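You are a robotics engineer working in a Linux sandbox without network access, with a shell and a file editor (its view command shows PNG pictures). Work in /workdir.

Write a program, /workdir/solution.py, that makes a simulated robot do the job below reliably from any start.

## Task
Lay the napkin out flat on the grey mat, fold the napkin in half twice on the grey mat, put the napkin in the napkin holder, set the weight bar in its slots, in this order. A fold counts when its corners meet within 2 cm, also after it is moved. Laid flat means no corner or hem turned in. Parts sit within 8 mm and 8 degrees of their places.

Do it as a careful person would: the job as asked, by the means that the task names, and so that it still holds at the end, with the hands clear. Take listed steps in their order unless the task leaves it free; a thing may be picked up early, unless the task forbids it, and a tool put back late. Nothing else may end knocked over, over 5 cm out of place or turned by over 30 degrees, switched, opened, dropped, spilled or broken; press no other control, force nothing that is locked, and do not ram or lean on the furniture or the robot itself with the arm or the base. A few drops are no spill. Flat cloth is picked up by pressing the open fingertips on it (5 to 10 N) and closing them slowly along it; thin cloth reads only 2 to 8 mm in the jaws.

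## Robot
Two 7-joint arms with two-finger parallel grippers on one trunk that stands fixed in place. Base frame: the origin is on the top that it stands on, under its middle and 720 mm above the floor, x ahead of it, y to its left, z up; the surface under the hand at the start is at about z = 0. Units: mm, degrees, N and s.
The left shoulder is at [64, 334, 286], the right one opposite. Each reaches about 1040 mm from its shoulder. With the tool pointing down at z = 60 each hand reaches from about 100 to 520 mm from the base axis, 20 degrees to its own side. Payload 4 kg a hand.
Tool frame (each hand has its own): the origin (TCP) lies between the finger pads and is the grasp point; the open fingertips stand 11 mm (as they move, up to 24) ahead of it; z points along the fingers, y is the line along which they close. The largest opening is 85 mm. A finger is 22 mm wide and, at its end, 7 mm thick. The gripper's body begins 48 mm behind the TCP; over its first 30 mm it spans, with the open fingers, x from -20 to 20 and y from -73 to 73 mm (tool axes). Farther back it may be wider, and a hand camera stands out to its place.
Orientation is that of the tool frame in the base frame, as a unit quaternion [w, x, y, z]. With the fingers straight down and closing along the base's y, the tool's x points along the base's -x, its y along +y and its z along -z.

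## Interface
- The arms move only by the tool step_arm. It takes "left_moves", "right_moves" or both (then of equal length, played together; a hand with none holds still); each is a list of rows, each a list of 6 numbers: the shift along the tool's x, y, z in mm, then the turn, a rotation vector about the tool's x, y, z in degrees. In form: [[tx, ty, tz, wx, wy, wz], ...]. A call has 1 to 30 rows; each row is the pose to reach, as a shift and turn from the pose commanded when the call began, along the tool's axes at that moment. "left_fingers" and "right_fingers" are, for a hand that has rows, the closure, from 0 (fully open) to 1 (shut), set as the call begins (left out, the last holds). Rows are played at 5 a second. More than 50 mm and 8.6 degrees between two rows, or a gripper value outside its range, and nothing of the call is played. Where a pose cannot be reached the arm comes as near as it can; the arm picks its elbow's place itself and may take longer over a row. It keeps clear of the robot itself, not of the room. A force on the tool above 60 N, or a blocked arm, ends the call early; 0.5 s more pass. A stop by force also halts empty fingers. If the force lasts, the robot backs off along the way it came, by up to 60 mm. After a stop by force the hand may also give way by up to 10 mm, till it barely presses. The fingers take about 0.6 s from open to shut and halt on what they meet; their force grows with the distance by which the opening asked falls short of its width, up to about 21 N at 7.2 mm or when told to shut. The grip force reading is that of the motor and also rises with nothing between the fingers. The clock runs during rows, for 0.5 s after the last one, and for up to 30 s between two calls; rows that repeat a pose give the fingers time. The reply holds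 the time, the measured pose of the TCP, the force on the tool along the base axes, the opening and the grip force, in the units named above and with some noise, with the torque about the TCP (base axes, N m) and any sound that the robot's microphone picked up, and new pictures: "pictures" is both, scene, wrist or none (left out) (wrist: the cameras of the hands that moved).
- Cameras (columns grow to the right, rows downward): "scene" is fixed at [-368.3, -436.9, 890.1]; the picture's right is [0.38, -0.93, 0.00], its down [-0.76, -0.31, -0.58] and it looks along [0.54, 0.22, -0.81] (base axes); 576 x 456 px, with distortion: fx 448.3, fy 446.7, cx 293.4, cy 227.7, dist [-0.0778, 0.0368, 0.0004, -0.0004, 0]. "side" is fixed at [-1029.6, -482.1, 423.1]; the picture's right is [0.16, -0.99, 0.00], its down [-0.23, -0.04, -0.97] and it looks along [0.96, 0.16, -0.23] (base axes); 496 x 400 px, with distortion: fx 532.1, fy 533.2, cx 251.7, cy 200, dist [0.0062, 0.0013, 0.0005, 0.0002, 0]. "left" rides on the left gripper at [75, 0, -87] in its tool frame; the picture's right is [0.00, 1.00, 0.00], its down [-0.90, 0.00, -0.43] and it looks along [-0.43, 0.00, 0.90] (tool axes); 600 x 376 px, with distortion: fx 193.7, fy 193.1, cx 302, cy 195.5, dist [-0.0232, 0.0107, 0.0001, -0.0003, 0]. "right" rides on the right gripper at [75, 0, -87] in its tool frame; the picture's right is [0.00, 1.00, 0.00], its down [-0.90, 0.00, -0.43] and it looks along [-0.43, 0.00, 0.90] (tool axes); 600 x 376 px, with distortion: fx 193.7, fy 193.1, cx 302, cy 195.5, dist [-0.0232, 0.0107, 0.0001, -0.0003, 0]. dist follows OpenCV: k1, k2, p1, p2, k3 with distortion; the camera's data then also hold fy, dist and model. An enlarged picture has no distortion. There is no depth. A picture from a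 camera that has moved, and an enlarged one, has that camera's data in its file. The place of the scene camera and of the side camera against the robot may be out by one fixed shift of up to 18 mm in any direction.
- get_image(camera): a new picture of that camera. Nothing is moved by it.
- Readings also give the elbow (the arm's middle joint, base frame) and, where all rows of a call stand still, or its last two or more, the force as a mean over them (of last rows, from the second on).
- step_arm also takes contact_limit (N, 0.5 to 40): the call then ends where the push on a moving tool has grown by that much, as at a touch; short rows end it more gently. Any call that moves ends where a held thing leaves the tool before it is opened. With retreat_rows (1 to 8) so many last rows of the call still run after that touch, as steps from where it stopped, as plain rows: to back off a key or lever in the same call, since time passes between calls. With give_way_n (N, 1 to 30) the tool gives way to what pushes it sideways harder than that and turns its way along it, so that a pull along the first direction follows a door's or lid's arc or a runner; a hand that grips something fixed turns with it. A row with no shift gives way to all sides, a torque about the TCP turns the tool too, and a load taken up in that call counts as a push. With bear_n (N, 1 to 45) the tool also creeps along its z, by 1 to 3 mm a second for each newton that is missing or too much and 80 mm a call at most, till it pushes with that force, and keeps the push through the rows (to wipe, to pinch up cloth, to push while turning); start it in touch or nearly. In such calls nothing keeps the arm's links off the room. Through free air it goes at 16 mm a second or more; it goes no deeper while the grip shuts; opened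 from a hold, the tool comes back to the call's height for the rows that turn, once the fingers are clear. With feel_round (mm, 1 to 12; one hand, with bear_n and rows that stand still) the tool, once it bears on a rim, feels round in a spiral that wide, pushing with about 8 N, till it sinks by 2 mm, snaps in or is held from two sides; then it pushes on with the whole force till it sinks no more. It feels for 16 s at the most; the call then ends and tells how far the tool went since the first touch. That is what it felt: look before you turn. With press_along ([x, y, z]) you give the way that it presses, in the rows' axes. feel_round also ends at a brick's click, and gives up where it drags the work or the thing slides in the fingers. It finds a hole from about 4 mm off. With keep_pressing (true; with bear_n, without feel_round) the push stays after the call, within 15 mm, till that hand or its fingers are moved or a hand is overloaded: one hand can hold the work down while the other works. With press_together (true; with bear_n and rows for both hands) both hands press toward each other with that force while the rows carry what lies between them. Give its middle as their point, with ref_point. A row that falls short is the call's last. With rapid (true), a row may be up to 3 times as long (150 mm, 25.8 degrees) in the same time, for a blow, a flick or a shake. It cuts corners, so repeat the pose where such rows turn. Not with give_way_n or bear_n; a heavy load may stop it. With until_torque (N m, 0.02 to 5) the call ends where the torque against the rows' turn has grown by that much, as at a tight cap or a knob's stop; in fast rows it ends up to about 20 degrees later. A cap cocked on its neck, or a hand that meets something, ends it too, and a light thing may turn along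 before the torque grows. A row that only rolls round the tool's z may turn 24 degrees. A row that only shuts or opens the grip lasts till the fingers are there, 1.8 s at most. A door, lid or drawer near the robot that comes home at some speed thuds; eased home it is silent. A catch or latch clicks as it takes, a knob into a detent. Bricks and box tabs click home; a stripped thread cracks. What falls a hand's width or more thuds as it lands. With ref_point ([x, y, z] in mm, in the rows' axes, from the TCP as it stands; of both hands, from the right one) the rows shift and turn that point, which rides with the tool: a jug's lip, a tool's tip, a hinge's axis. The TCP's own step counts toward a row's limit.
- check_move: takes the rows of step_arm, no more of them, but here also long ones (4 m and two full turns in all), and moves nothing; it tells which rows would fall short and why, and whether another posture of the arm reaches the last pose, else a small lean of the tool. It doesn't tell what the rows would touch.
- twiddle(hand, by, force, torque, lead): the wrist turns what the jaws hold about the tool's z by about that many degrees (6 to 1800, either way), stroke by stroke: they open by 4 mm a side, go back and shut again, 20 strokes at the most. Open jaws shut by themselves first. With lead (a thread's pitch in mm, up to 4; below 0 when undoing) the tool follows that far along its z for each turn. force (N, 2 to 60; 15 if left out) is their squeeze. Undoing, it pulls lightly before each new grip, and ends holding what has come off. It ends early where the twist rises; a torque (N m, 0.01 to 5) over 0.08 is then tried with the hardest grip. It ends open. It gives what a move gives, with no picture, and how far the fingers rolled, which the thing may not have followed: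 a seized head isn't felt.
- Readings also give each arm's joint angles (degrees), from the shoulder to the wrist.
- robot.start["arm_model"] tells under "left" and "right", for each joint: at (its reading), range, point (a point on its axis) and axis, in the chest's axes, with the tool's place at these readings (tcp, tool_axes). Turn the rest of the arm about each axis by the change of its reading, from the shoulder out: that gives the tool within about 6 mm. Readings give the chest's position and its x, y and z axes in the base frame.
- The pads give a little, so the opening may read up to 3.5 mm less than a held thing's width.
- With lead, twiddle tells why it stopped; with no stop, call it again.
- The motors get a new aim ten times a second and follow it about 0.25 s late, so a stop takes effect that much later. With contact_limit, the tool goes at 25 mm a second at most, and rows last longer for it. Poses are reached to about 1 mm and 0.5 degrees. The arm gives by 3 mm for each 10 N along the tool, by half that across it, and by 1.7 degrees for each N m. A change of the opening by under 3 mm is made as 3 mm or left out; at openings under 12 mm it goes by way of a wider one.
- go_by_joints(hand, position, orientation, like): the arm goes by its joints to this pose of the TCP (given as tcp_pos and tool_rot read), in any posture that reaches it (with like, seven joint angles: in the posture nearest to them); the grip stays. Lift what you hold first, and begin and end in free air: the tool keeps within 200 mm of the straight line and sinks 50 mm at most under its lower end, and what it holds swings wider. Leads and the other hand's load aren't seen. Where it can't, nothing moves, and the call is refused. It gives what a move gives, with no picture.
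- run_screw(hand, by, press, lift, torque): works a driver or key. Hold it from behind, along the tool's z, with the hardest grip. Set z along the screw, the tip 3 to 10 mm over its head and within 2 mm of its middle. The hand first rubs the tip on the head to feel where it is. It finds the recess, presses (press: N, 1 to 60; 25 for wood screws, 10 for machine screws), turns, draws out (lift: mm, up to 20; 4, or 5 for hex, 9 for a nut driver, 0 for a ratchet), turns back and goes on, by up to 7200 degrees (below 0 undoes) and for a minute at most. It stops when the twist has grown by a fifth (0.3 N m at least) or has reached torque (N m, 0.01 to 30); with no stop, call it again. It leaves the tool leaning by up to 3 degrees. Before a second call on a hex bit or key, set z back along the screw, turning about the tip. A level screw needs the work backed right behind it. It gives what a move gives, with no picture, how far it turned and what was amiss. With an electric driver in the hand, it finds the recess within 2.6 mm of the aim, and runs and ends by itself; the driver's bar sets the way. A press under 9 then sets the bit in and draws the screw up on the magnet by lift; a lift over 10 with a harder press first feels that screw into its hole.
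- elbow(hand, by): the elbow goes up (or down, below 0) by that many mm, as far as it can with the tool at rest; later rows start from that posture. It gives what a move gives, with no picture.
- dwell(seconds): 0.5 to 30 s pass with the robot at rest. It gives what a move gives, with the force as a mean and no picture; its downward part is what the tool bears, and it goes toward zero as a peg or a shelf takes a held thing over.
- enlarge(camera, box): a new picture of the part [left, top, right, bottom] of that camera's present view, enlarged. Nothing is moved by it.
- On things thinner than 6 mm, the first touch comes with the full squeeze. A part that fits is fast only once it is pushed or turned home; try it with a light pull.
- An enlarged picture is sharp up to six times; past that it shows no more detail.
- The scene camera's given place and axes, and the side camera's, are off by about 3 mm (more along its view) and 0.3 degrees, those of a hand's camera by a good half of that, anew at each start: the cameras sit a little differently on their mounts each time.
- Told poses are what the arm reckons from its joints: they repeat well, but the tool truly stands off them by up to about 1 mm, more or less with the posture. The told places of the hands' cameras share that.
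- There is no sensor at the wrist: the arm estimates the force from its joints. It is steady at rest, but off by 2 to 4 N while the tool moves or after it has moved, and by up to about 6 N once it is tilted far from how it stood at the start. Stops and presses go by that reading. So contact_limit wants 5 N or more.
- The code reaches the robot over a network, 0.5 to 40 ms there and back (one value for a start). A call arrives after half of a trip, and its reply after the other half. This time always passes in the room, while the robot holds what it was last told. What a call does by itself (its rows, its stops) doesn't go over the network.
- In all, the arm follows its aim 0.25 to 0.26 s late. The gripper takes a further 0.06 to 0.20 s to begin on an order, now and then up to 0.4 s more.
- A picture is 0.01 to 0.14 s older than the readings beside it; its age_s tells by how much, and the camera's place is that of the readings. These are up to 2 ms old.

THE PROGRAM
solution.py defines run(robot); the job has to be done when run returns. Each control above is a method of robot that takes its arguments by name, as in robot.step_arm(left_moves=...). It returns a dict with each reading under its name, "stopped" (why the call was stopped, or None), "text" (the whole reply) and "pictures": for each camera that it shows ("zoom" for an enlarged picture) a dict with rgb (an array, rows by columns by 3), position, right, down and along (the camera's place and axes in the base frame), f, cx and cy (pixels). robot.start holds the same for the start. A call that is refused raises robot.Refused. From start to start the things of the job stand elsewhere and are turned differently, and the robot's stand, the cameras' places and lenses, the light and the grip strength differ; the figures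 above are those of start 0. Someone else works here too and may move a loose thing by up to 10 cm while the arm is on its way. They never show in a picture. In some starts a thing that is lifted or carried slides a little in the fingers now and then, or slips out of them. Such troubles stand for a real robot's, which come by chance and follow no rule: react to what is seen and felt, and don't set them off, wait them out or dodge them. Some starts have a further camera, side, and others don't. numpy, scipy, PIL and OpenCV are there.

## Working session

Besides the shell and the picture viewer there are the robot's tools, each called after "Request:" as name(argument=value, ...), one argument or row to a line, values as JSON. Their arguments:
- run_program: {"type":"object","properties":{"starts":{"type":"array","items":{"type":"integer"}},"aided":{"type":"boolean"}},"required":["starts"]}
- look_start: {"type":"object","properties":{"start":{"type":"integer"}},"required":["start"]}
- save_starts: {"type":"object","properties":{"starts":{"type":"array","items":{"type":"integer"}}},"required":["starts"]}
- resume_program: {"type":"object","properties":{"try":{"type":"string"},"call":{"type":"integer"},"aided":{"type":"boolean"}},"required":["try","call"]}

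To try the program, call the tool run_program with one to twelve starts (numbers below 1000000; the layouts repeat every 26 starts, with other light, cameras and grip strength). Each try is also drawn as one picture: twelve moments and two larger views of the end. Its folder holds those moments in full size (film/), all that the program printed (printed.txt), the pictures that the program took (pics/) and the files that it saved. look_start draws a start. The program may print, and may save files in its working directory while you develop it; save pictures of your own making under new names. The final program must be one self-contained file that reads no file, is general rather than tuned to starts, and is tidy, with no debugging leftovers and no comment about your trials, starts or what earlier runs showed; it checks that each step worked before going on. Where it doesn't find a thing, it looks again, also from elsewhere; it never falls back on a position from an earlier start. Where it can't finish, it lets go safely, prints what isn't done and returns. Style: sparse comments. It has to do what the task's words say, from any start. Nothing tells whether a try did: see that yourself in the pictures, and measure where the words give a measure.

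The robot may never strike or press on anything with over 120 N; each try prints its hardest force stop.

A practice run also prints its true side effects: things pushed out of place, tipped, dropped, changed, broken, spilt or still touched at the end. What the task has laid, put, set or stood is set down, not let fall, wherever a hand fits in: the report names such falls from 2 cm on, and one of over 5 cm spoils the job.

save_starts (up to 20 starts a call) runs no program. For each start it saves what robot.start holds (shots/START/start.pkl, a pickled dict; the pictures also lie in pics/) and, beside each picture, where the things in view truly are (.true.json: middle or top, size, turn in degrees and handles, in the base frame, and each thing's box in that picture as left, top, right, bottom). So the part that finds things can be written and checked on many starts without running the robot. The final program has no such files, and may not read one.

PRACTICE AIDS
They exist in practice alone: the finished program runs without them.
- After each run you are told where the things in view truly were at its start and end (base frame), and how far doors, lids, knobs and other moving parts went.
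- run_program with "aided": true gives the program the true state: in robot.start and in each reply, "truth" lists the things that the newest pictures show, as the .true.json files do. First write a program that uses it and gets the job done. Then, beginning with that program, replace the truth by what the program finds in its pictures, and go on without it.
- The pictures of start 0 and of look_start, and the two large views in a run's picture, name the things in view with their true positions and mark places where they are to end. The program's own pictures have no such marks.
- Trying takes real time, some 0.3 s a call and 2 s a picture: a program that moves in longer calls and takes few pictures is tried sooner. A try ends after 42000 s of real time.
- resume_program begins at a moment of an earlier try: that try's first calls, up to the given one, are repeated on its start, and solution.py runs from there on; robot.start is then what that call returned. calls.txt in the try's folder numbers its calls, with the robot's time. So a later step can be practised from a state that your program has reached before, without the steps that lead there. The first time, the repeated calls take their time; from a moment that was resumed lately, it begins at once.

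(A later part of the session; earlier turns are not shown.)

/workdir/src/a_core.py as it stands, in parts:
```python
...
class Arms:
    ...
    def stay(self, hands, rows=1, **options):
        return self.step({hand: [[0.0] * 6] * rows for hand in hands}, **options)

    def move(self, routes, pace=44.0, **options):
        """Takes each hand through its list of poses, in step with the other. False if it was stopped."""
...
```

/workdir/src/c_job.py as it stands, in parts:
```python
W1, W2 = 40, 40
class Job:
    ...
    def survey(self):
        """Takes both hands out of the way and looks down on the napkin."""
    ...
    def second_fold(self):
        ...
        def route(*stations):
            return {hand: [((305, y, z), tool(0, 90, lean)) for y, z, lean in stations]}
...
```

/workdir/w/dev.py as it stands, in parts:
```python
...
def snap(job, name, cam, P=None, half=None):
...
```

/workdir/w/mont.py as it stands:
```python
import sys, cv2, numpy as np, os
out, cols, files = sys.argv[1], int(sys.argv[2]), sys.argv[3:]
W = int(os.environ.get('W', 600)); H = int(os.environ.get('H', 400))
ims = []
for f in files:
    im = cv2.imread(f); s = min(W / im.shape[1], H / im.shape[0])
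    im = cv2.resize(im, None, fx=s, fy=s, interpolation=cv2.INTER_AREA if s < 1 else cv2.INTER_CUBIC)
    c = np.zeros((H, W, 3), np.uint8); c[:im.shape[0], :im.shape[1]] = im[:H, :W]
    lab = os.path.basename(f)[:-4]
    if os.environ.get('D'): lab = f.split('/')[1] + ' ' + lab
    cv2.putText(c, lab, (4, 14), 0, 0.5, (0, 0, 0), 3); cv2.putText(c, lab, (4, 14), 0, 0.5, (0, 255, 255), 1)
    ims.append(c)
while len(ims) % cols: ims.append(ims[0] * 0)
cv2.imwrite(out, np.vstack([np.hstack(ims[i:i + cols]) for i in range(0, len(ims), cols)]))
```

View /workdir/w/m0.png

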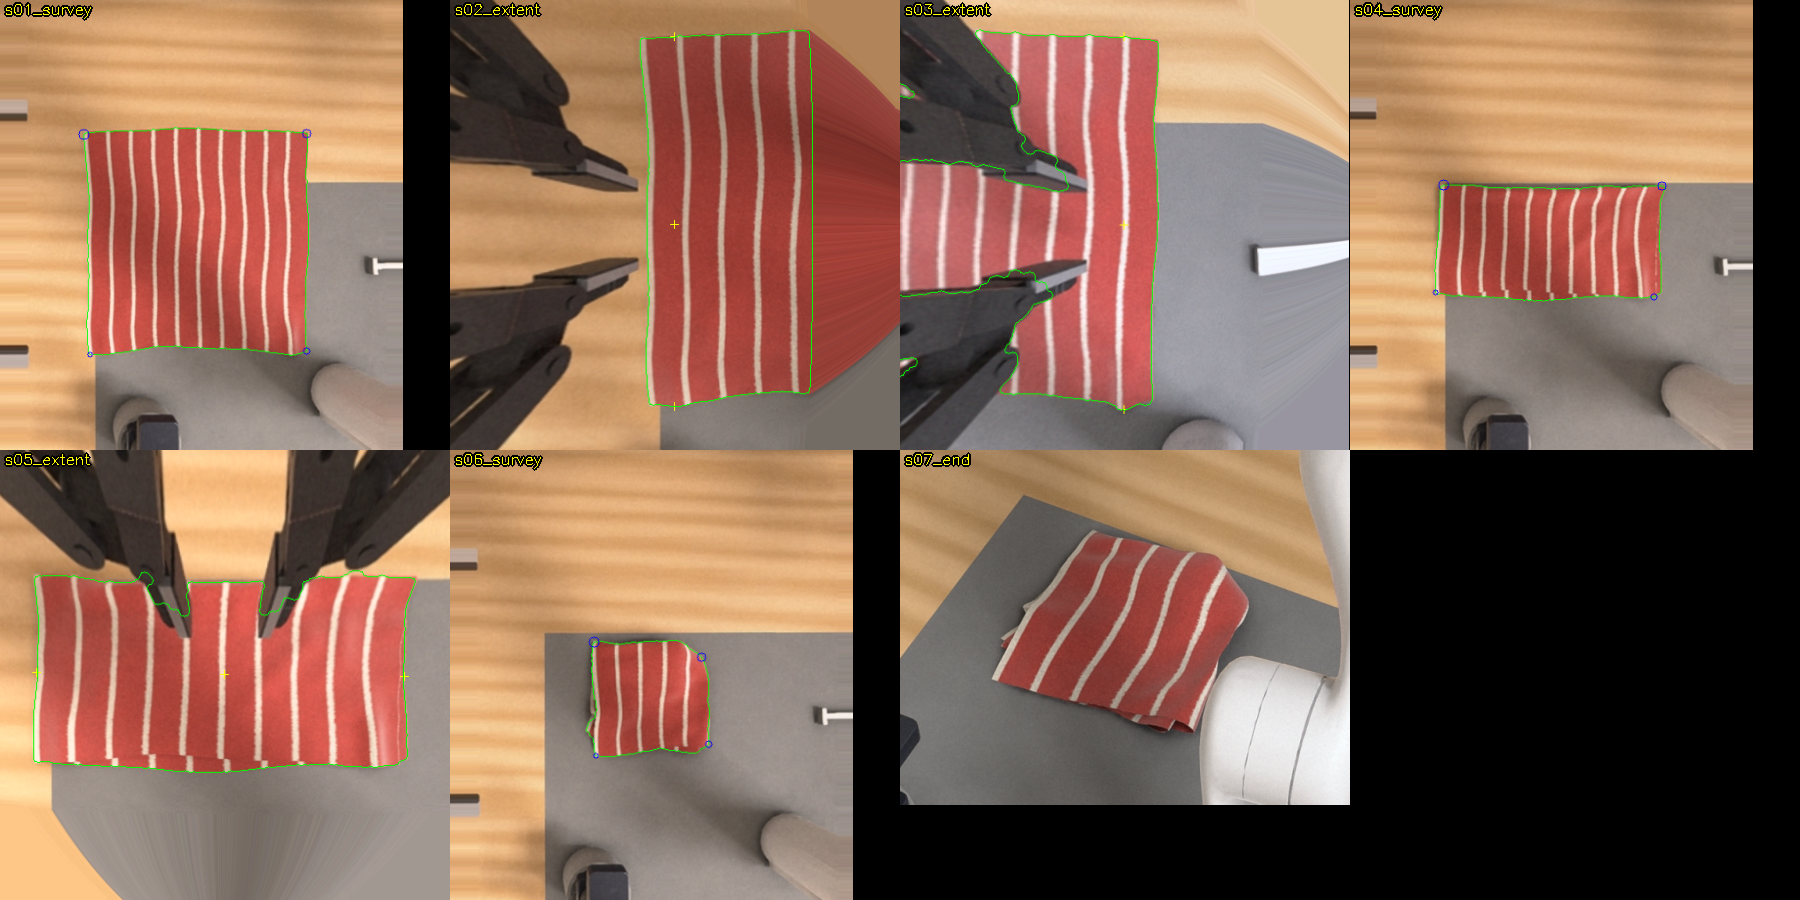

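```bash
cd /workdir && cat mk.sh show.sh && cat src/a_core.py
```

```text
cd /workdir
if [ -n "$1" ]; then cat src/*.py w/dev.py > solution.py; [ -f "$1" ] && cat "$1" >> solution.py; else cat src/*.py > solution.py; fi
python3 -m py_compile solution.py && wc -l solution.py
# usage: show.sh [cols] : log + montage of the last run
cd /workdir; d=$(ls -d runs/* | tail -1); echo $d; grep -v "${G:-^press}" $d/log.txt | cut -c1-${C:-175}; W=${W:-500} H=${H:-400} python3 w/mont.py w/m0.png ${1:-3} $d/s[0-9]*.png
"""Lay a napkin flat, fold it twice, put it in its holder and set the weight bar on it."""
from itertools import combinations

import cv2
import numpy as np
from scipy.spatial.transform import Rotation

HANDS = ('left', 'right')
TIP = 24.0                                 # shut fingertips ahead of the TCP
WRIST = 333.0                              # wrist behind the shut fingertips
CAMERA = np.array([75.0, 0.0, -87.0])      # hand camera in the tool frame
OPENING = 85.0
BASES = {'left': np.array([60.0, 330.0]), 'right': np.array([60.0, -330.0])}
BASE_RADIUS = 46.0                         # of the arms' feet and of the trunk's foot
HOVER = 75.0
SIDE = 375.0                               # of the napkin


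class Failed(Exception):
    pass


def unit(v):
    v = np.asarray(v, float)
    return v / max(np.linalg.norm(v), 1e-9)


def heading(v):
    return float(np.degrees(np.arctan2(v[1], v[0])))


def direction(degrees):
    return np.array([np.cos(np.radians(degrees)), np.sin(np.radians(degrees))])


def left_of(v):
    return np.array([-v[1], v[0]])


def wrap(degrees, low, period=180.0):
    return (degrees - low) % period + low


def at(p, z):
    return np.array([p[0], p[1], z], float)


def tool(yaw, toward=180.0, lean=0.0):
    """Fingers down, closing along the heading yaw + 90, their tips swung to the heading `toward`."""
    axis = at(-left_of(direction(toward)), 0)
    turn = Rotation.from_rotvec(axis * lean, degrees=True) * Rotation.from_euler('z', yaw, degrees=True)
    return turn.as_matrix() @ np.diag([-1.0, 1.0, -1.0])


def reachable(hand, p, yaw, free=False):
    """The most upright tool that reaches p; unless free, it leans only about its closing axis."""
    out = np.asarray(p[:2]) - BASES[hand]
    back = unit(out) if free else direction(yaw) * np.sign(direction(yaw) @ out)
    for lean in range(0, 41):
        if np.linalg.norm(out + back * WRIST * np.sin(np.radians(lean))) > 268:
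            return tool(yaw, heading(-back), lean)
    return None


def touch_height(R, opening):
    """Height of the shut fingertips' place at which the fingers meet the table."""
    drawn_back = np.interp(opening, [0, 40, 50, 65, 85], [0, 0, 1.5, 5, 12])
    return 11 * abs(R[2, 0]) + (7 + opening / 2) * abs(R[2, 1]) + drawn_back * R[2, 2]


class Arms:
    """Moves the hands; a pose is (place of the shut fingertips, rotation matrix)."""

    def __init__(self, robot):
        self.robot = robot
        self.now = robot.start

    def pose(self, hand):
        w, x, y, z = self.now[hand + '_tool_rot']
        R = Rotation.from_quat([x, y, z, w]).as_matrix()
        return np.array(self.now[hand + '_tcp_pos'], float) + TIP * R[:, 2], R

    def tip(self, hand):
        return self.pose(hand)[0]

    def width(self, hand):
        return self.now[hand + '_grip_width']

    def force(self, hand):
        return np.array(self.now[hand + '_wrist_force'], float)

    def step(self, rows, opening=None, **options):
        for hand, moves in rows.items():
            options[hand + '_moves'] = moves
            if opening is not None:
                options[hand + '_fingers'] = float(1 - opening / OPENING)
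        self.now = self.robot.step_arm(**options)
        return not self.now['stopped']

    def stay(self, hands, rows=1, **options):
        return self.step({hand: [[0.0] * 6] * rows for hand in hands}, **options)

    def move(self, routes, pace=44.0, **options):
        """Takes each hand through its list of poses, in step with the other. False if it was stopped."""
        paths = {hand: [self.pose(hand)] for hand in routes}
        for leg in range(max(map(len, routes.values()))):
            legs, count = {}, 1
            for hand, route in routes.items():
                p0, R0 = paths[hand][-1]
                p1, R1 = route[min(leg, len(route) - 1)]
                turn = Rotation.from_matrix(R0.T @ R1).as_rotvec()
                legs[hand] = p0, p1 - p0, R0, turn
                count = max(count, np.linalg.norm(p1 - p0) / pace, np.degrees(np.linalg.norm(turn)) / 7.8)
            count = int(np.ceil(count))
            for hand, (p0, shift, R0, turn) in legs.items():
                paths[hand] += [(p0 + shift * k / count, R0 @ Rotation.from_rotvec(turn * k / count).as_matrix())
                                for k in range(1, count + 1)]
        total = len(next(iter(paths.values())))
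        for first in range(1, total, 30):
            rows = {hand: self.rows(hand, path[first:first + 30]) for hand, path in paths.items()}
            if not self.step(rows, **options):
                return False
        return True

    def rows(self, hand, path):
        p0, R0 = self.pose(hand)
        return [[*map(float, R0.T @ (p - TIP * R[:, 2] - p0 + TIP * R0[:, 2])),
                 *map(float, Rotation.from_matrix(R0.T @ R).as_rotvec(degrees=True))] for p, R in path]

    def shift(self, shifts, **options):
        return self.move({hand: [(self.tip(hand) + d, self.pose(hand)[1])] for hand, d in shifts.items()}, **options)


def camera_pose(place, R):
    return np.asarray(place, float) - R @ CAMERA + TIP * R[:, 2], R
```

```bash
cd /workdir && cat src/b_see.py && cat src/c_job.py
```

```text
def project(picture, points):
    axes = np.array([picture['right'], picture['down'], picture['along']], float)
    q = (np.asarray(points, float) - picture['position']) @ axes.T
    x, y = (q[..., i] / np.maximum(q[..., 2], 1e-3) for i in (0, 1))
    if picture.get('dist') is not None:
        k1, k2, p1, p2, k3 = picture['dist']
        r2 = np.minimum(x * x + y * y, 6.0)
        k = 1 + r2 * (k1 + r2 * (k2 + r2 * k3))
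        x, y = (x * k + 2 * p1 * x * y + p2 * (r2 + 2 * x * x), y * k + p1 * (r2 + 2 * y * y) + 2 * p2 * x * y)
    return np.stack([picture['cx'] + picture['f'] * x, picture['cy'] + picture.get('fy', picture['f']) * y], -1)


def disc(radius):
    return cv2.getStructuringElement(cv2.MORPH_ELLIPSE, (2 * int(radius) + 1,) * 2)


def opened(mask, radius):
    return cv2.morphologyEx(mask.astype(np.uint8), cv2.MORPH_OPEN, disc(radius)) > 0


def closed(mask, radius):
    return cv2.morphologyEx(mask.astype(np.uint8), cv2.MORPH_CLOSE, disc(radius)) > 0


def grown(mask, radius):
    return cv2.dilate(mask.astype(np.uint8), disc(radius)) > 0


def largest(mask):
    count, labels, stats, _ = cv2.connectedComponentsWithStats(mask.astype(np.uint8))
    return labels == 1 + np.argmax(stats[1:, cv2.CC_STAT_AREA]) if count > 1 else mask


class Plan:
    """A picture redrawn as seen from straight above, on a level plane; rows run along x, columns along y."""

    def __init__(self, picture, low, high, z=0.0, cell=1.5):
        self.low, self.cell = np.array(low, float), cell
        x, y = np.meshgrid(np.arange(low[0], high[0], cell), np.arange(low[1], high[1], cell), indexing='ij')
        self.xy = np.stack([x, y], -1)
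        uv = project(picture, np.stack([x, y, np.full_like(x, z)], -1)).astype(np.float32)
        height, width = picture['rgb'].shape[:2]
        self.uv = uv
        self.seen = (uv > 1).all(-1) & (uv < [width - 2, height - 2]).all(-1)
        self.rgb = cv2.remap(np.asarray(picture['rgb'], np.float32), uv[..., 0], uv[..., 1], cv2.INTER_LINEAR,
                             borderMode=cv2.BORDER_REPLICATE) + 4

    def outline(self, mask):
        contours, _ = cv2.findContours(mask.astype(np.uint8), cv2.RETR_EXTERNAL, cv2.CHAIN_APPROX_NONE)
        return max(contours, key=len)[:, 0, ::-1] * self.cell + self.low

    def sample(self, values, points):
        cells = ((np.asarray(points) - self.low) / self.cell).astype(np.float32)
        return cv2.remap(values.astype(np.float32), cells[..., 1], cells[..., 0], cv2.INTER_LINEAR)

    def extent(self, mask, p, way):
        """How far the mask reaches from p, backward and forward along a direction."""
        steps = np.arange(0, 228, 0.5)
        band = p + np.arange(-8, 9, 2)[:, None, None] * left_of(way)
        reach = []
        for sign in (-1, 1):
            covered = self.sample(mask, band + sign * steps[:, None] * way) > 0.5
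            reach.append(sign * np.cumprod(covered, 1).sum(1).mean() * 0.5)
        return reach

    def red(self):
        r, g, b = np.log(cv2.GaussianBlur(self.rgb, (0, 0), 0.7)).transpose(2, 0, 1)
        return (r + b - 2 * g > 0.26) & (r - g > 0.3) & (r > np.log(35)) & self.seen

    def cloth(self):
        """The red cloth together with its light stripes."""
        red = opened(self.red(), 1)
        blue = cv2.GaussianBlur(self.rgb[..., 2], (0, 0), 0.7)
        stripes = blue > 1.2 * cv2.morphologyEx(blue, cv2.MORPH_OPEN, disc(10 / self.cell))
        stripes &= grown(red, 10 / self.cell) & self.seen & (self.rgb[..., 2] > 0.62 * self.rgb[..., 0])
        return opened(closed(red | stripes, 4.5 / self.cell), 4.5 / self.cell)


def polygon_area(points):
    x, y = points[..., 0], points[..., 1]
    return (x * np.roll(y, -1, -1) - y * np.roll(x, -1, -1)).sum(-1) / 2


class Cloth:
    """The napkin's outline. Corners go near-left, near-right, far-right, far-left; side i starts at corner i."""

    def __init__(self, plan, mask):
        self.outline = plan.outline(mask)
        if polygon_area(self.outline) < 0:
            self.outline = self.outline[::-1]
        self.area = polygon_area(self.outline)
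        self.contour = self.outline.astype(np.float32)
        hull = cv2.approxPolyDP(cv2.convexHull(self.contour), 2.0, True)[:, 0].astype(float)
        if len(hull) < 4:
            hull = cv2.convexHull(self.contour)[:, 0].astype(float)
        fours = hull[np.array(list(combinations(range(len(hull)), 4)))]
        four = fours[np.argmax(np.abs(polygon_area(fours)))]
        if polygon_area(four) < 0:
            four = four[::-1]
        sides = np.array([unit(v) for v in np.roll(four, -1, 0) - four])
        self.corners = np.roll(four, -np.argmax(np.roll(sides[:, 1], 2) - sides[:, 1]), 0)
        self.lengths = np.linalg.norm(np.roll(self.corners, -1, 0) - self.corners, axis=1)
        self.centre = self.corners.mean(0)
        self.square = np.array([self.sharp_corner(i) for i in range(4)])

    def side_points(self, i):
        a, b = (np.argmin(np.linalg.norm(self.outline - self.corners[k % 4], axis=1)) for k in (i, i + 1))
        return np.roll(self.outline, -a, 0)[:(b - a) % len(self.outline) + 1]

    def sharp_corner(self, i):
        """Where the two hems that meet at a corner cross."""
        lines = []
        for side in (i - 1, i):
            points = self.side_points(side)
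            away = np.linalg.norm(points - self.corners[i], axis=1)
            points = points[(away > 10) & (away < 60)].astype(np.float32)
            if len(points) < 5:
                return self.corners[i]
            lines.append(cv2.fitLine(points, cv2.DIST_HUBER, 1.5, 0.01, 0.01)[:, 0].astype(float))
        a, b = lines
        t = np.linalg.lstsq(np.array([a[:2], -b[:2]]).T, b[2:] - a[2:], rcond=1e-2)[0]
        crossing = a[2:] + t[0] * a[:2]
        return crossing if np.linalg.norm(crossing - self.corners[i]) < 15 else self.corners[i]

    def depth(self, p):
        """How far p lies inside the outline."""
        return cv2.pointPolygonTest(self.contour, (float(p[0]), float(p[1])), True)

    def inside(self, p, depth):
        """The first point from p toward the middle that lies so deep inside the outline."""
        way = unit(self.centre - p)
        for t in np.arange(0, np.linalg.norm(self.centre - p), 2.0):
            if self.depth(p + t * way) >= depth:
                return p + t * way
        return self.centre

    def hem(self, corner, side, reach=70.0):
        """The direction in which a side leaves one of its corners."""
        points = self.side_points(side)
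        near = np.linalg.norm(points - self.corners[corner], axis=1) < reach
        return unit(points[near].mean(0) - self.corners[corner])


W1, W2 = 40, 40


class Job:
    def __init__(self, robot):
        self.robot = robot
        self.arms = Arms(robot)
        self.cloth = None

    def zoom(self, hand, box):
        return self.robot.enlarge(camera=hand, box=[int(v) for v in box])['pictures']['zoom']

    def survey(self):
        """Takes both hands out of the way and looks down on the napkin."""
        left = camera_pose((330, 110, 520), tool(90, 270, 25))
        right = camera_pose((400, -560, 400), tool(0, 180, 25))
        self.arms.move({'left': [left], 'right': [right]}, opening=OPENING)
        self.plan = Plan(self.zoom('left', (120, 0, 480, 226)), (-40, -440), (720, 240), 2.0)
        self.cloth = Cloth(self.plan, largest(self.plan.cloth()))
        return self.cloth

    def hover(self, goals, opening):
        """Brings the hands over their places; gives what each one's camera sees of the napkin."""
        arms = self.arms
        arms.move({hand: [(at(p, HOVER), R)] for hand, (p, R) in goals.items()}, opening=opening, pictures='wrist')
        views = {}
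        for hand, (p, _) in goals.items():
            plan = Plan(arms.now['pictures'][hand], p - 230, p + 230, 2.0, 1.0)
            views[hand] = plan, plan.cloth()
        return views

    def press(self, goals, opening, force=8.0):
        """Sets the fingertips down on the cloth."""
        arms = self.arms
        arms.move({hand: [(at(p, z + touch_height(R, opening)), R) for z in (25, 1)] for hand, (p, R) in goals.items()},
                  pace=25)
        for _ in range(5):
            arms.stay(goals, 2, bear_n=force)
            if all(-arms.force(hand) @ arms.pose(hand)[1][:, 2] > force - 2.5 for hand in goals):
                break

    def rise(self, hands, height=75.0, **options):
        self.arms.move({hand: [(at(self.arms.tip(hand), height), self.arms.pose(hand)[1])] for hand in hands}, **options)

    def drag(self, starts, ends):
        """Presses the shut fingers on the cloth and slides it."""
        arms, routes = self.arms, {}
        self.hover(starts, 0)
        self.press(starts, 0)
        for hand, (p, R) in ends.items():
            tip, R0 = arms.pose(hand)
            routes[hand] = [(at(p, tip[2] + touch_height(R, 0) - touch_height(R0, 0)), R)]
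        arms.move(routes, pace=20)
        arms.shift({hand: -70 * arms.pose(hand)[1][:, 2] for hand in ends})

    def draw_out(self):
        """Drags the far side away from the robot, which brings the near hem within reach and straightens it."""
        cloth = self.cloth
        near_left, near_right, far_right, far_left = cloth.corners
        far = unit(far_left + far_right - near_left - near_right)
        ends = {}
        for hand, side in zip(HANDS, (1, -1)):
            end = cloth.outline[np.argmax(cloth.outline @ (0.6 * far + 0.8 * side * left_of(far)))]
            ends[hand] = cloth.inside(end, 20)
        half = min(np.linalg.norm(ends['left'] - ends['right']) + 40, SIDE - 50) / 2
        self.drag({hand: (p, reachable(hand, p, 0, free=True)) for hand, p in ends.items()},
                  {hand: ((610, -90 + side * half), tool(0)) for hand, side in zip(HANDS, (1, -1))})

    def pinch(self, goals, opening):
        """Gathers a ridge of cloth in each hand."""
        arms = self.arms
        self.press(goals, opening)
        arms.stay(goals, 1, bear_n=8.0, opening=0)

    def holds(self, hand):
        return self.arms.width(hand) > 1.3

    def shake_out(self):
        """Hangs the napkin by its near corners and lays it down toward the robot."""
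        arms, cloth = self.arms, self.cloth
        opening, along, inside = 42, 31, 16
        goals = {}
        for hand, corner, turn in (('left', 0, 1), ('right', 1, -1)):
            hem = cloth.hem(corner, 0)
            p = cloth.corners[corner] + along * hem + inside * turn * left_of(hem)
            goals[hand] = p, reachable(hand, p, wrap(heading(hem) + 90, -90))
        half = SIDE / 2 - along - 0.36 * opening
        self.hover(goals, opening)
        self.press(goals, opening)
        span = arms.tip('right') - arms.tip('left')
        slack = np.linalg.norm(span) / 2 - half
        if slack > 3:
            way = at(unit(span[:2]), 0) * slack
            arms.shift({'left': way, 'right': -way}, pace=10, bear_n=8.0)
        arms.stay(goals, 1, bear_n=8.0, opening=0)
        start = (arms.tip('left') + arms.tip('right'))[:2] / 2

        def both(*stations):
            return {hand: [((x, -90 + side * half, z), tool(0, 180, lean)) for x, z, lean in stations]
                    for hand, side in zip(HANDS, (1, -1))}
        arms.shift({hand: (15, 0, 40) for hand in HANDS}, pace=20)
        arms.move(both((start[0] + 70, 170, 0), (480, 400, 0)), pace=35)
        arms.move(both((480, 320, 0), (320, 130, 20), (185, 30, 33), (125, 12, 33)), pace=30)
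        arms.stay(HANDS, 1, opening=opening)
        arms.shift({hand: (45, 0, 70) for hand in HANDS})

    def pull_out(self):
        """Pulls the flat napkin by its far corners to where upright hands reach its middle."""
        cloth, starts, ends = self.cloth, {}, {}
        for hand, corner, side in (('left', 3, 1), ('right', 2, -1)):
            hem = cloth.hem(corner, 2)
            starts[hand] = cloth.square[corner] + 30 * hem - 22 * side * left_of(hem), tool(0)
            ends[hand] = (478, -85 + side * (SIDE / 2 - 29)), tool(0)
        self.drag(starts, ends)

    def centre_on(self, goals, way, opening):
        """Moves the places to halfway between the two hems that lie along `way`, as seen from close by."""
        centred = {}
        for hand, (plan, mask) in self.hover(goals, opening).items():
            p, R = goals[hand]
            back, ahead = plan.extent(mask, p, way)
            centred[hand] = p + way * (back + ahead) / 2, R
        return centred

    def first_fold(self):
        arms, corners = self.arms, self.cloth.square
        middles = {'left': (corners[0] + corners[3]) / 2, 'right': (corners[1] + corners[2]) / 2}
        line = unit(middles['left'] - middles['right'])
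        goals = {hand: (middles[hand] - side * 32 * line, tool(heading(line))) for hand, side in zip(HANDS, (1, -1))}
        self.pinch(self.centre_on(goals, -left_of(line), W1), W1)
        half = np.linalg.norm(arms.tip('left') - arms.tip('right')) / 2
        start = arms.tip('left')[0]

        def both(*stations):
            return {hand: [((x, -95 + side * half, z), tool(90, 180, lean)) for x, z, lean in stations]
                    for hand, side in zip(HANDS, (1, -1))}
        arms.shift({hand: (0, 0, 40) for hand in HANDS}, pace=20)
        if not all(map(self.holds, HANDS)):
            return False
        arms.move(both((start - 30, 130, 5), (start - 100, 195, 15), (135, 195, 22)), pace=30)
        arms.move(both((165, 166, 22), (225, 150, 25), (325, 70, 38), (392, 15, 42)), pace=25)
        arms.stay(HANDS, 1, opening=18)
        arms.move(both((425, 35, 42), (440, 80, 35)), pace=25)
        return True

    def second_fold(self):
        arms, corners, hand = self.arms, self.cloth.square, 'left'
        way = unit(corners[0] + corners[3] - corners[1] - corners[2])
        self.pinch(self.centre_on({hand: (corners.mean(0), tool(heading(way) - 90))}, way, W2), W2)
        start = arms.tip(hand)[1]

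        def route(*stations):
            return {hand: [((305, y, z), tool(0, 90, lean)) for y, z, lean in stations]}
        arms.shift({hand: (0, 0, 40)}, pace=20)
        if not self.holds(hand):
            return False
        arms.move(route((start + 20, 130, 0), (start + 90, 195, 0), (110, 195, 0)), pace=30)
        arms.move(route((75, 166, 10), (10, 150, 20), (-95, 70, 32), (-170, 16, 34)), pace=25)
        arms.stay([hand], 1, opening=20)
        arms.move(route((-195, 40, 34), (-210, 80, 25)), pace=25)
        return True


def run(robot):
    job = Job(robot)
    job.survey()
    job.draw_out()
    job.survey()
    job.shake_out()
    job.survey()
```

```bash
cd /workdir && cat w/dev.py && cat w/e1.py && ls runs && ls runs/023_start12 && cat runs/023_start12/calls.txt
```

```text
import sys, time, pickle
T0 = time.time(); LOG = open('log.txt', 'w'); NPIC = [0]
def log(*a): print(*a, file=LOG, flush=True)
def nap(r):
    for t in r.get('truth') or []:
        if t['name'] == 'napkin': return t
def brief(r, tag=''):
    s = '%-16s t%.1f r%.0f ' % (tag, r['time'], time.time() - T0)
    for h in HANDS:
        w, x, y, z = r[h + '_tool_rot']; R = Rotation.from_quat([x, y, z, w]).as_matrix()
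        s += '%s%s F%s w%.1f ' % (h[0], np.round(np.array(r[h + '_tcp_pos']) + 24 * R[:, 2]).astype(int).tolist(), np.round(r[h + '_wrist_force']).astype(int).tolist(), r[h + '_grip_width'])
    s = s.replace(', ', ',')
    t = nap(r)
    if t: s += '| %s %s %s' % (str(np.array(t['own_corners']).astype(int).tolist()).replace(' ', ''), t['lies_open'], t['top_z'])
    if r.get('stopped'): s += ' STOP ' + r['stopped'][:70]
    log(s)
_step = Arms.step
def step(self, rows, opening=None, **o):
    f = sys._getframe(1)
    while f.f_code.co_name in ('move', 'stay', 'shift', 'step'): f = f.f_back
    ok = _step(self, rows, opening, **o)
    brief(self.now, '%s:%d' % (f.f_code.co_name[:11], len(next(iter(rows.values())))))
    if 'short' in self.now['text'] and not self.now['stopped']: log('    TEXT', [l for l in self.now['text'].split('\n') if 'short' in l][0][:200])
    return ok
Arms.step = step
def save(name, rgb):
    NPIC[0] += 1
    cv2.imwrite('s%02d_%s.png' % (NPIC[0], name), np.ascontiguousarray(np.clip(rgb, 0, 255).astype(np.uint8)[..., ::-1]))
def draw(P, c=None, marks=()):
    im = np.clip(P.rgb, 0, 255).astype(np.uint8).copy()
    px = lambda p: tuple(int(round(v)) for v in ((np.array(p[:2]) - P.low) / P.cell)[::-1])
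    if c is not None:
        for p in c.outline: im[px(p)[::-1]] = (0, 255, 0)
        for i, p in enumerate(c.corners): cv2.circle(im, px(p), 3 + i, (0, 0, 255), 1)
    for p in marks: cv2.drawMarker(im, px(p), (255, 255, 0), 0, 8)
    return im[::-1, ::-1]
_survey = Job.survey
def survey(self, *a, **k):
    c = _survey(self, *a, **k)
    if c is not None:
        log('   SEEN area %.3f' % (c.area / SIDE ** 2), 'corners', c.corners.round().astype(int).tolist(), 'len', c.lengths.round().tolist(), 'square', c.square.round().astype(int).tolist())
    save('survey', draw(self.plan, c))
    return c
Job.survey = survey
_CAMS = {}
def snap(job, name, cam, P=None, half=None):
    r = job.robot
    if P is None: return save(name, r.get_image(camera=cam)['pictures'][cam]['rgb'])
    if cam in HANDS or cam not in _CAMS:
        try: _CAMS[cam] = r.get_image(camera=cam)['pictures'][cam]
        except Exception: return
    c = _CAMS[cam]
    u, v = project(c, np.array(P, float)); s = half * c['f'] / np.linalg.norm(np.array(P) - c['position'])
    H, W = c['rgb'].shape[:2]; k = H / W
    save(name, r.enlarge(camera=cam, box=[int(max(0, u - s)), int(max(0, v - s * k)), int(min(W, u + s)), int(min(H, v + s * k))])['pictures']['zoom']['rgb'])
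_extent = Plan.extent
def extent(self, mask, p, way):
    r = _extent(self, mask, p, way)
    a, b = p + r[0] * way, p + r[1] * way
    log('   EXTENT', np.round(r, 1), 'len %.1f' % (r[1] - r[0]), a.round(1), b.round(1))
    im = draw(self, None, [a, b, p]).copy(); e = (mask & ~(cv2.erode(mask.astype(np.uint8), disc(1)) > 0))[::-1, ::-1]; im[e] = (0, 255, 0)
    save('extent', im)
    return r
Plan.extent = extent

def run(robot):
    job=Job(robot)
    job.survey()
    if job.first_fold():
        job.survey(); job.second_fold(); job.survey()
    snap(job,'end','scene',(300,-90,0),200)
003_start0
004_start15
005_start15
006_start15
007_start15
008_start15
009_start15
010_start15
011_start15
012_start15
013_start15
014_start0
014_start12
014_start2
014_start5
014_start7
014_start9
015_start0
015_start12
015_start7
016_start12
017_start12
018_start12
019_start12
020_start12
021_start12
022_start12
023_start12
calls.txt
film
film.png
log.txt
pics
printed.txt
s01_survey.png
s02_extent.png
s03_extent.png
s04_survey.png
s05_extent.png
s06_survey.png
s07_end.png
solution.py
1 2.9 s step_arm
2 3.0 s enlarge
3 6.7 s step_arm
4 8.7 s step_arm
5 9.7 s step_arm
6 13.8 s step_arm
7 14.7 s step_arm
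8 17.7 s step_arm
9 17.7 s enlarge
10 21.1 s step_arm
11 23.1 s step_arm
12 24.0 s step_arm
13 24.9 s step_arm
14 25.8 s step_arm
15 31.4 s step_arm
16 32.5 s step_arm
17 35.5 s step_arm
18 40.2 s step_arm
19 41.3 s step_arm
20 42.4 s step_arm
21 45.3 s step_arm
22 45.3 s enlarge
23 46.0 s step_arm
24 46.0 s enlarge
25 49.7 s step_arm
26 50.8 s step_arm
27 51.8 s step_arm
28 52.7 s step_arm
29 53.6 s step_arm
30 54.9 s step_arm
31 56.0 s step_arm
32 59.8 s step_arm
33 59.8 s enlarge
34 60.5 s step_arm
35 60.5 s enlarge
36 64.3 s step_arm
37 65.6 s step_arm
38 66.5 s step_arm
39 68.3 s step_arm
40 69.9 s step_arm
41 72.9 s step_arm
42 72.9 s enlarge
43 73.7 s step_arm
44 73.7 s enlarge
45 76.8 s step_arm
46 78.2 s step_arm
47 79.1 s step_arm
48 80.0 s step_arm
49 85.5 s step_arm
50 86.5 s step_arm
51 89.2 s step_arm
52 92.8 s step_arm
53 93.7 s step_arm
54 95.0 s step_arm
55 98.1 s step_arm
56 98.1 s enlarge
57 101.8 s step_arm
58 103.3 s step_arm
59 104.2 s step_arm
60 105.7 s step_arm
61 107.4 s step_arm
62 110.3 s step_arm
63 113.9 s step_arm
64 115.0 s step_arm
65 115.8 s step_arm
66 119.5 s step_arm
67 119.5 s enlarge
68 119.5 s get_image
69 119.6 s enlarge
```

```bash
cd /workdir && cat runs/023_start12/log.txt | cut -c1-200; cat runs/023_start12/printed.txt | head -30
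```

```text
survey:1         t73.7 r1 l[330,131,387] F[-1,3,2] w85.2 r[421,-559,267] F[1,0,1] w85.2 | [[120,90,1],[125,-278,1],[497,-281,1],[498,98,2]] 0.99 8.0
   SEEN area 0.979 corners [[120, 88], [126, -278], [494, -278], [492, 98]] len [366.0, 368.0, 377.0, 372.0] square [[118, 91], [119, -276], [494, -280], [495, 99]]
hover:12         t76.8 r4 l[307,63,75] F[1,1,1] w39.6 r[305,-246,76] F[-1,-1,-1] w40.4 | [[120,90,1],[125,-278,1],[497,-281,1],[498,98,2]] 0.99 8.0
   EXTENT [-186.2  192.2] len 378.4 [120.4  62.6] [498.8  62.7]
   EXTENT [-189.2  192.7] len 381.8 [ 117.5 -246.4] [ 499.3 -246.4]
press:4          t78.2 r6 l[310,63,1] F[2,1,2] w39.6 r[309,-246,1] F[1,0,1] w40.4 | [[120,90,1],[125,-278,1],[497,-281,1],[498,98,2]] 0.99 8.0
press:2          t79.1 r9 l[310,63,0] F[3,2,4] w40.0 r[310,-246,0] F[0,0,8] w40.8 | [[120,90,1],[125,-278,1],[497,-281,1],[498,98,2]] 0.99 8.0
press:2          t80.0 r12 l[310,63,0] F[2,2,9] w40.0 r[310,-246,0] F[0,0,8] w40.8 | [[120,90,1],[125,-278,1],[497,-281,1],[498,98,2]] 0.99 8.0
pinch:1          t85.5 r36 l[309,63,1] F[1,1,8] w2.0 r[310,-246,1] F[-1,0,9] w2.0 | [[142,94,1],[143,-279,1],[477,-282,1],[477,97,2]] 0.89 16.0
first_fold:2     t86.5 r40 l[310,64,38] F[0,1,0] w2.0 r[310,-245,38] F[-1,1,-1] w2.0 | [[148,93,1],[149,-276,1],[469,-282,1],[470,97,2]] 0.85 53.0
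first_fold:11    t89.2 r51 l[136,60,195] F[1,0,-1] w2.0 r[135,-250,194] F[1,-1,-1] w2.0 | [[110,95,28],[117,-275,25],[137,-285,24],[118,88,24]] 0.13 208.0
first_fold:15    t92.8 r64 l[393,58,16] F[0,1,-1] w2.0 r[391,-249,13] F[0,-3,-1] w2.0 | [[224,96,2],[220,-277,1],[225,-286,1],[225,94,1]] 0.51 25.0
first_fold:1     t93.7 r66 l[393,58,15] F[0,1,0] w18.0 r[391,-249,14] F[0,-3,-2] w18.0 | [[224,96,2],[220,-277,1],[225,-286,1],[225,94,1]] 0.52 19.0
first_fold:4     t95.0 r68 l[439,60,80] F[0,1,0] w18.0 r[440,-250,80] F[-1,-1,-2] w18.0 | [[224,96,2],[220,-277,1],[225,-286,1],[225,94,1]] 0.52 15.0
survey:12        t98.1 r70 l[330,130,388] F[0,1,3] w85.2 r[421,-560,268] F[-1,0,0] w85.2 | [[224,96,2],[220,-277,1],[225,-286,1],[225,94,1]] 0.52 15.0
   SEEN area 0.500 corners [[226, 96], [218, -274], [406, -287], [407, 82]] len [369.0, 188.0, 369.0, 182.0] square [[222, 96], [216, -286], [406, -287], [407, 87]]
hover:12         t101.8 r73 l[313,-98,76] F[1,2,1] w40.0 r[421,-559,267] F[-1,0,0] w85.2 | [[224,96,2],[220,-277,1],[225,-286,1],[225,94,1]] 0.52 15.0
   EXTENT [-183.7  191.7] len 375.4 [ 311.1 -281.2] [314.7  94.3]
press:4          t103.3 r75 l[312,-93,1] F[1,1,2] w40.0 r[421,-559,267] F[-1,0,0] w85.2 | [[224,96,2],[220,-277,1],[225,-286,1],[225,94,1]] 0.52 15.0
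press:2          t104.2 r77 l[313,-94,0] F[0,2,8] w40.0 r[421,-559,267] F[-1,0,0] w85.2 | [[224,96,2],[220,-277,1],[225,-286,1],[225,93,1]] 0.52 14.0
pinch:1          t105.7 r84 l[313,-94,2] F[-2,2,8] w8.0 r[421,-559,267] F[-1,0,0] w85.2 | [[221,81,1],[212,-256,2],[217,-267,1],[223,84,1]] 0.47 33.0
second_fold:2    t107.4 r92 l[312,-93,37] F[-1,0,1] w2.0 r[421,-559,267] F[-1,0,0] w85.2 | [[219,70,1],[209,-249,2],[214,-261,1],[221,73,1]] 0.44 54.0
second_fold:12   t110.3 r104 l[304,111,194] F[0,1,1] w2.0 r[421,-559,267] F[-1,0,0] w85.2 | [[259,157,17],[250,125,19],[258,119,5],[264,117,2]] 0.09 211.0
second_fold:15   t113.9 r121 l[306,-170,16] F[0,2,1] w2.0 r[421,-559,268] F[0,0,1] w85.2 | [[202,-6,1],[207,-18,1],[237,5,2],[246,11,1]] 0.25 37.0
second_fold:1    t115.0 r125 l[306,-170,16] F[0,2,1] w20.0 r[421,-559,268] F[0,0,1] w85.2 | [[202,-5,1],[207,-18,1],[237,5,3],[246,11,1]] 0.25 37.0
second_fold:4    t115.8 r127 l[306,-173,19] F[0,2,0] w20.0 r[421,-559,268] F[0,0,1] w85.2 | [[202,-5,1],[207,-18,1],[237,5,3],[246,11,1]] 0.25 37.0
    TEXT left hand out of reach, approached as far as the arm can: row 1 (row 1: joint 6 at its end (1 is at the shoulder); short by 13.0 mm and 0.0 degrees)
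survey:14        t119.5 r129 l[330,132,387] F[1,0,2] w84.8 r[421,-560,268] F[-1,1,1] w85.2 | [[202,-5,1],[207,-18,1],[237,5,3],[246,11,1]] 0.25 37.0
   SEEN area 0.254 corners [[203, -6], [222, -197], [370, -185], [395, -4]] len [191.0, 147.0, 183.0, 192.0] square [[200, -10], [222, -197], [369, -190], [397, -1]]
```

View /workdir/start0/pics/000_scene.png

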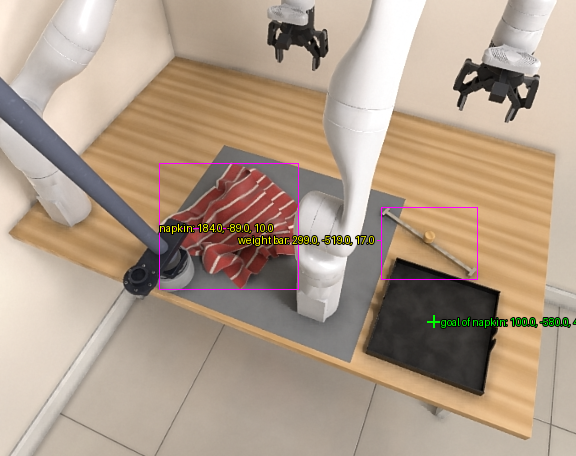

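```bash
cd /workdir && python3 - <<'E'
s=open('src/c_job.py').read()
s=s.replace("W1, W2 = 40, 40","W1, W2 = 40, 72")
s=s.replace("""        arms.move(route((start + 20, 130, 0), (start + 90, 195, 0), (110, 195, 0)), pace=30)
        arms.move(route((75, 166, 10), (10, 150, 20), (-95, 70, 32), (-170, 16, 34)), pace=25)
        arms.stay([hand], 1, opening=20)
        arms.move(route((-195, 40, 34), (-210, 80, 25)), pace=25)""",
"""        arms.move(route((start + 20, 120, 0), (start + 90, 185, 0), (110, 185, 0)), pace=30)
        arms.move(route((75, 152, 10), (15, 136, 20), (-80, 65, 32), (-150, 16, 34)), pace=25)
        arms.stay([hand], 1, opening=24)
        arms.move(route((-185, 40, 29), (-205, 80, 22)), pace=25)""")
open('src/c_job.py','w').write(s)
E
cat > w/e1.py <<'E'

def run(robot):
    job=Job(robot)
    job.survey()
    job.second_fold(); job.survey()
    snap(job,'end','scene',(300,-90,0),200)
E
sh mk.sh w/e1.py
```

```text
522 solution.py
```

Request:
resume_program(
  try="023_start12",
  call=56,
  aided=true,
)

```text
start 12: the program ran to its end; ended at 120 s after 15 calls; force stops 0; side effects: none; picture: runs/024_start12/film.png
truly, at the start (base frame, mm): napkin middle [193.0, -150.0, 11.0], its own corners [[129.0, 37.0, 1.0], [25.0, -216.0, 1.0], [153.0, -303.0, 2.0], [294.0, -48.0, 3.0]], 53% lying open; grey mat top [182.0, -180.0, 0.0], turned -90.0 degrees; napkin holder top [100.0, -580.0, 4.0], turned -90.0 degrees; weight bar middle [278.0, -510.0, 17.0], turned 93.0 degrees; napkin holder middle [100.0, -580.0, 21.0], turned -90.0 degrees
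truly, at the end (base frame, mm): napkin middle [301.0, -78.0, 10.0], its own corners [[220.0, 12.0, 10.0], [223.0, -7.0, 1.0], [237.0, -6.0, 1.0], [220.0, 13.0, 7.0]], 24% lying open; grey mat top [182.0, -180.0, 0.0], turned -90.0 degrees; napkin holder top [100.0, -580.0, 4.0], turned -90.0 degrees; weight bar middle [278.0, -510.0, 17.0], turned 93.0 degrees; fittings case leaflet middle [404.0, -480.0, -172.0], turned -90.0 degrees; napkin holder middle [100.0, -580.0, 21.0], turned -90.0 degrees
```

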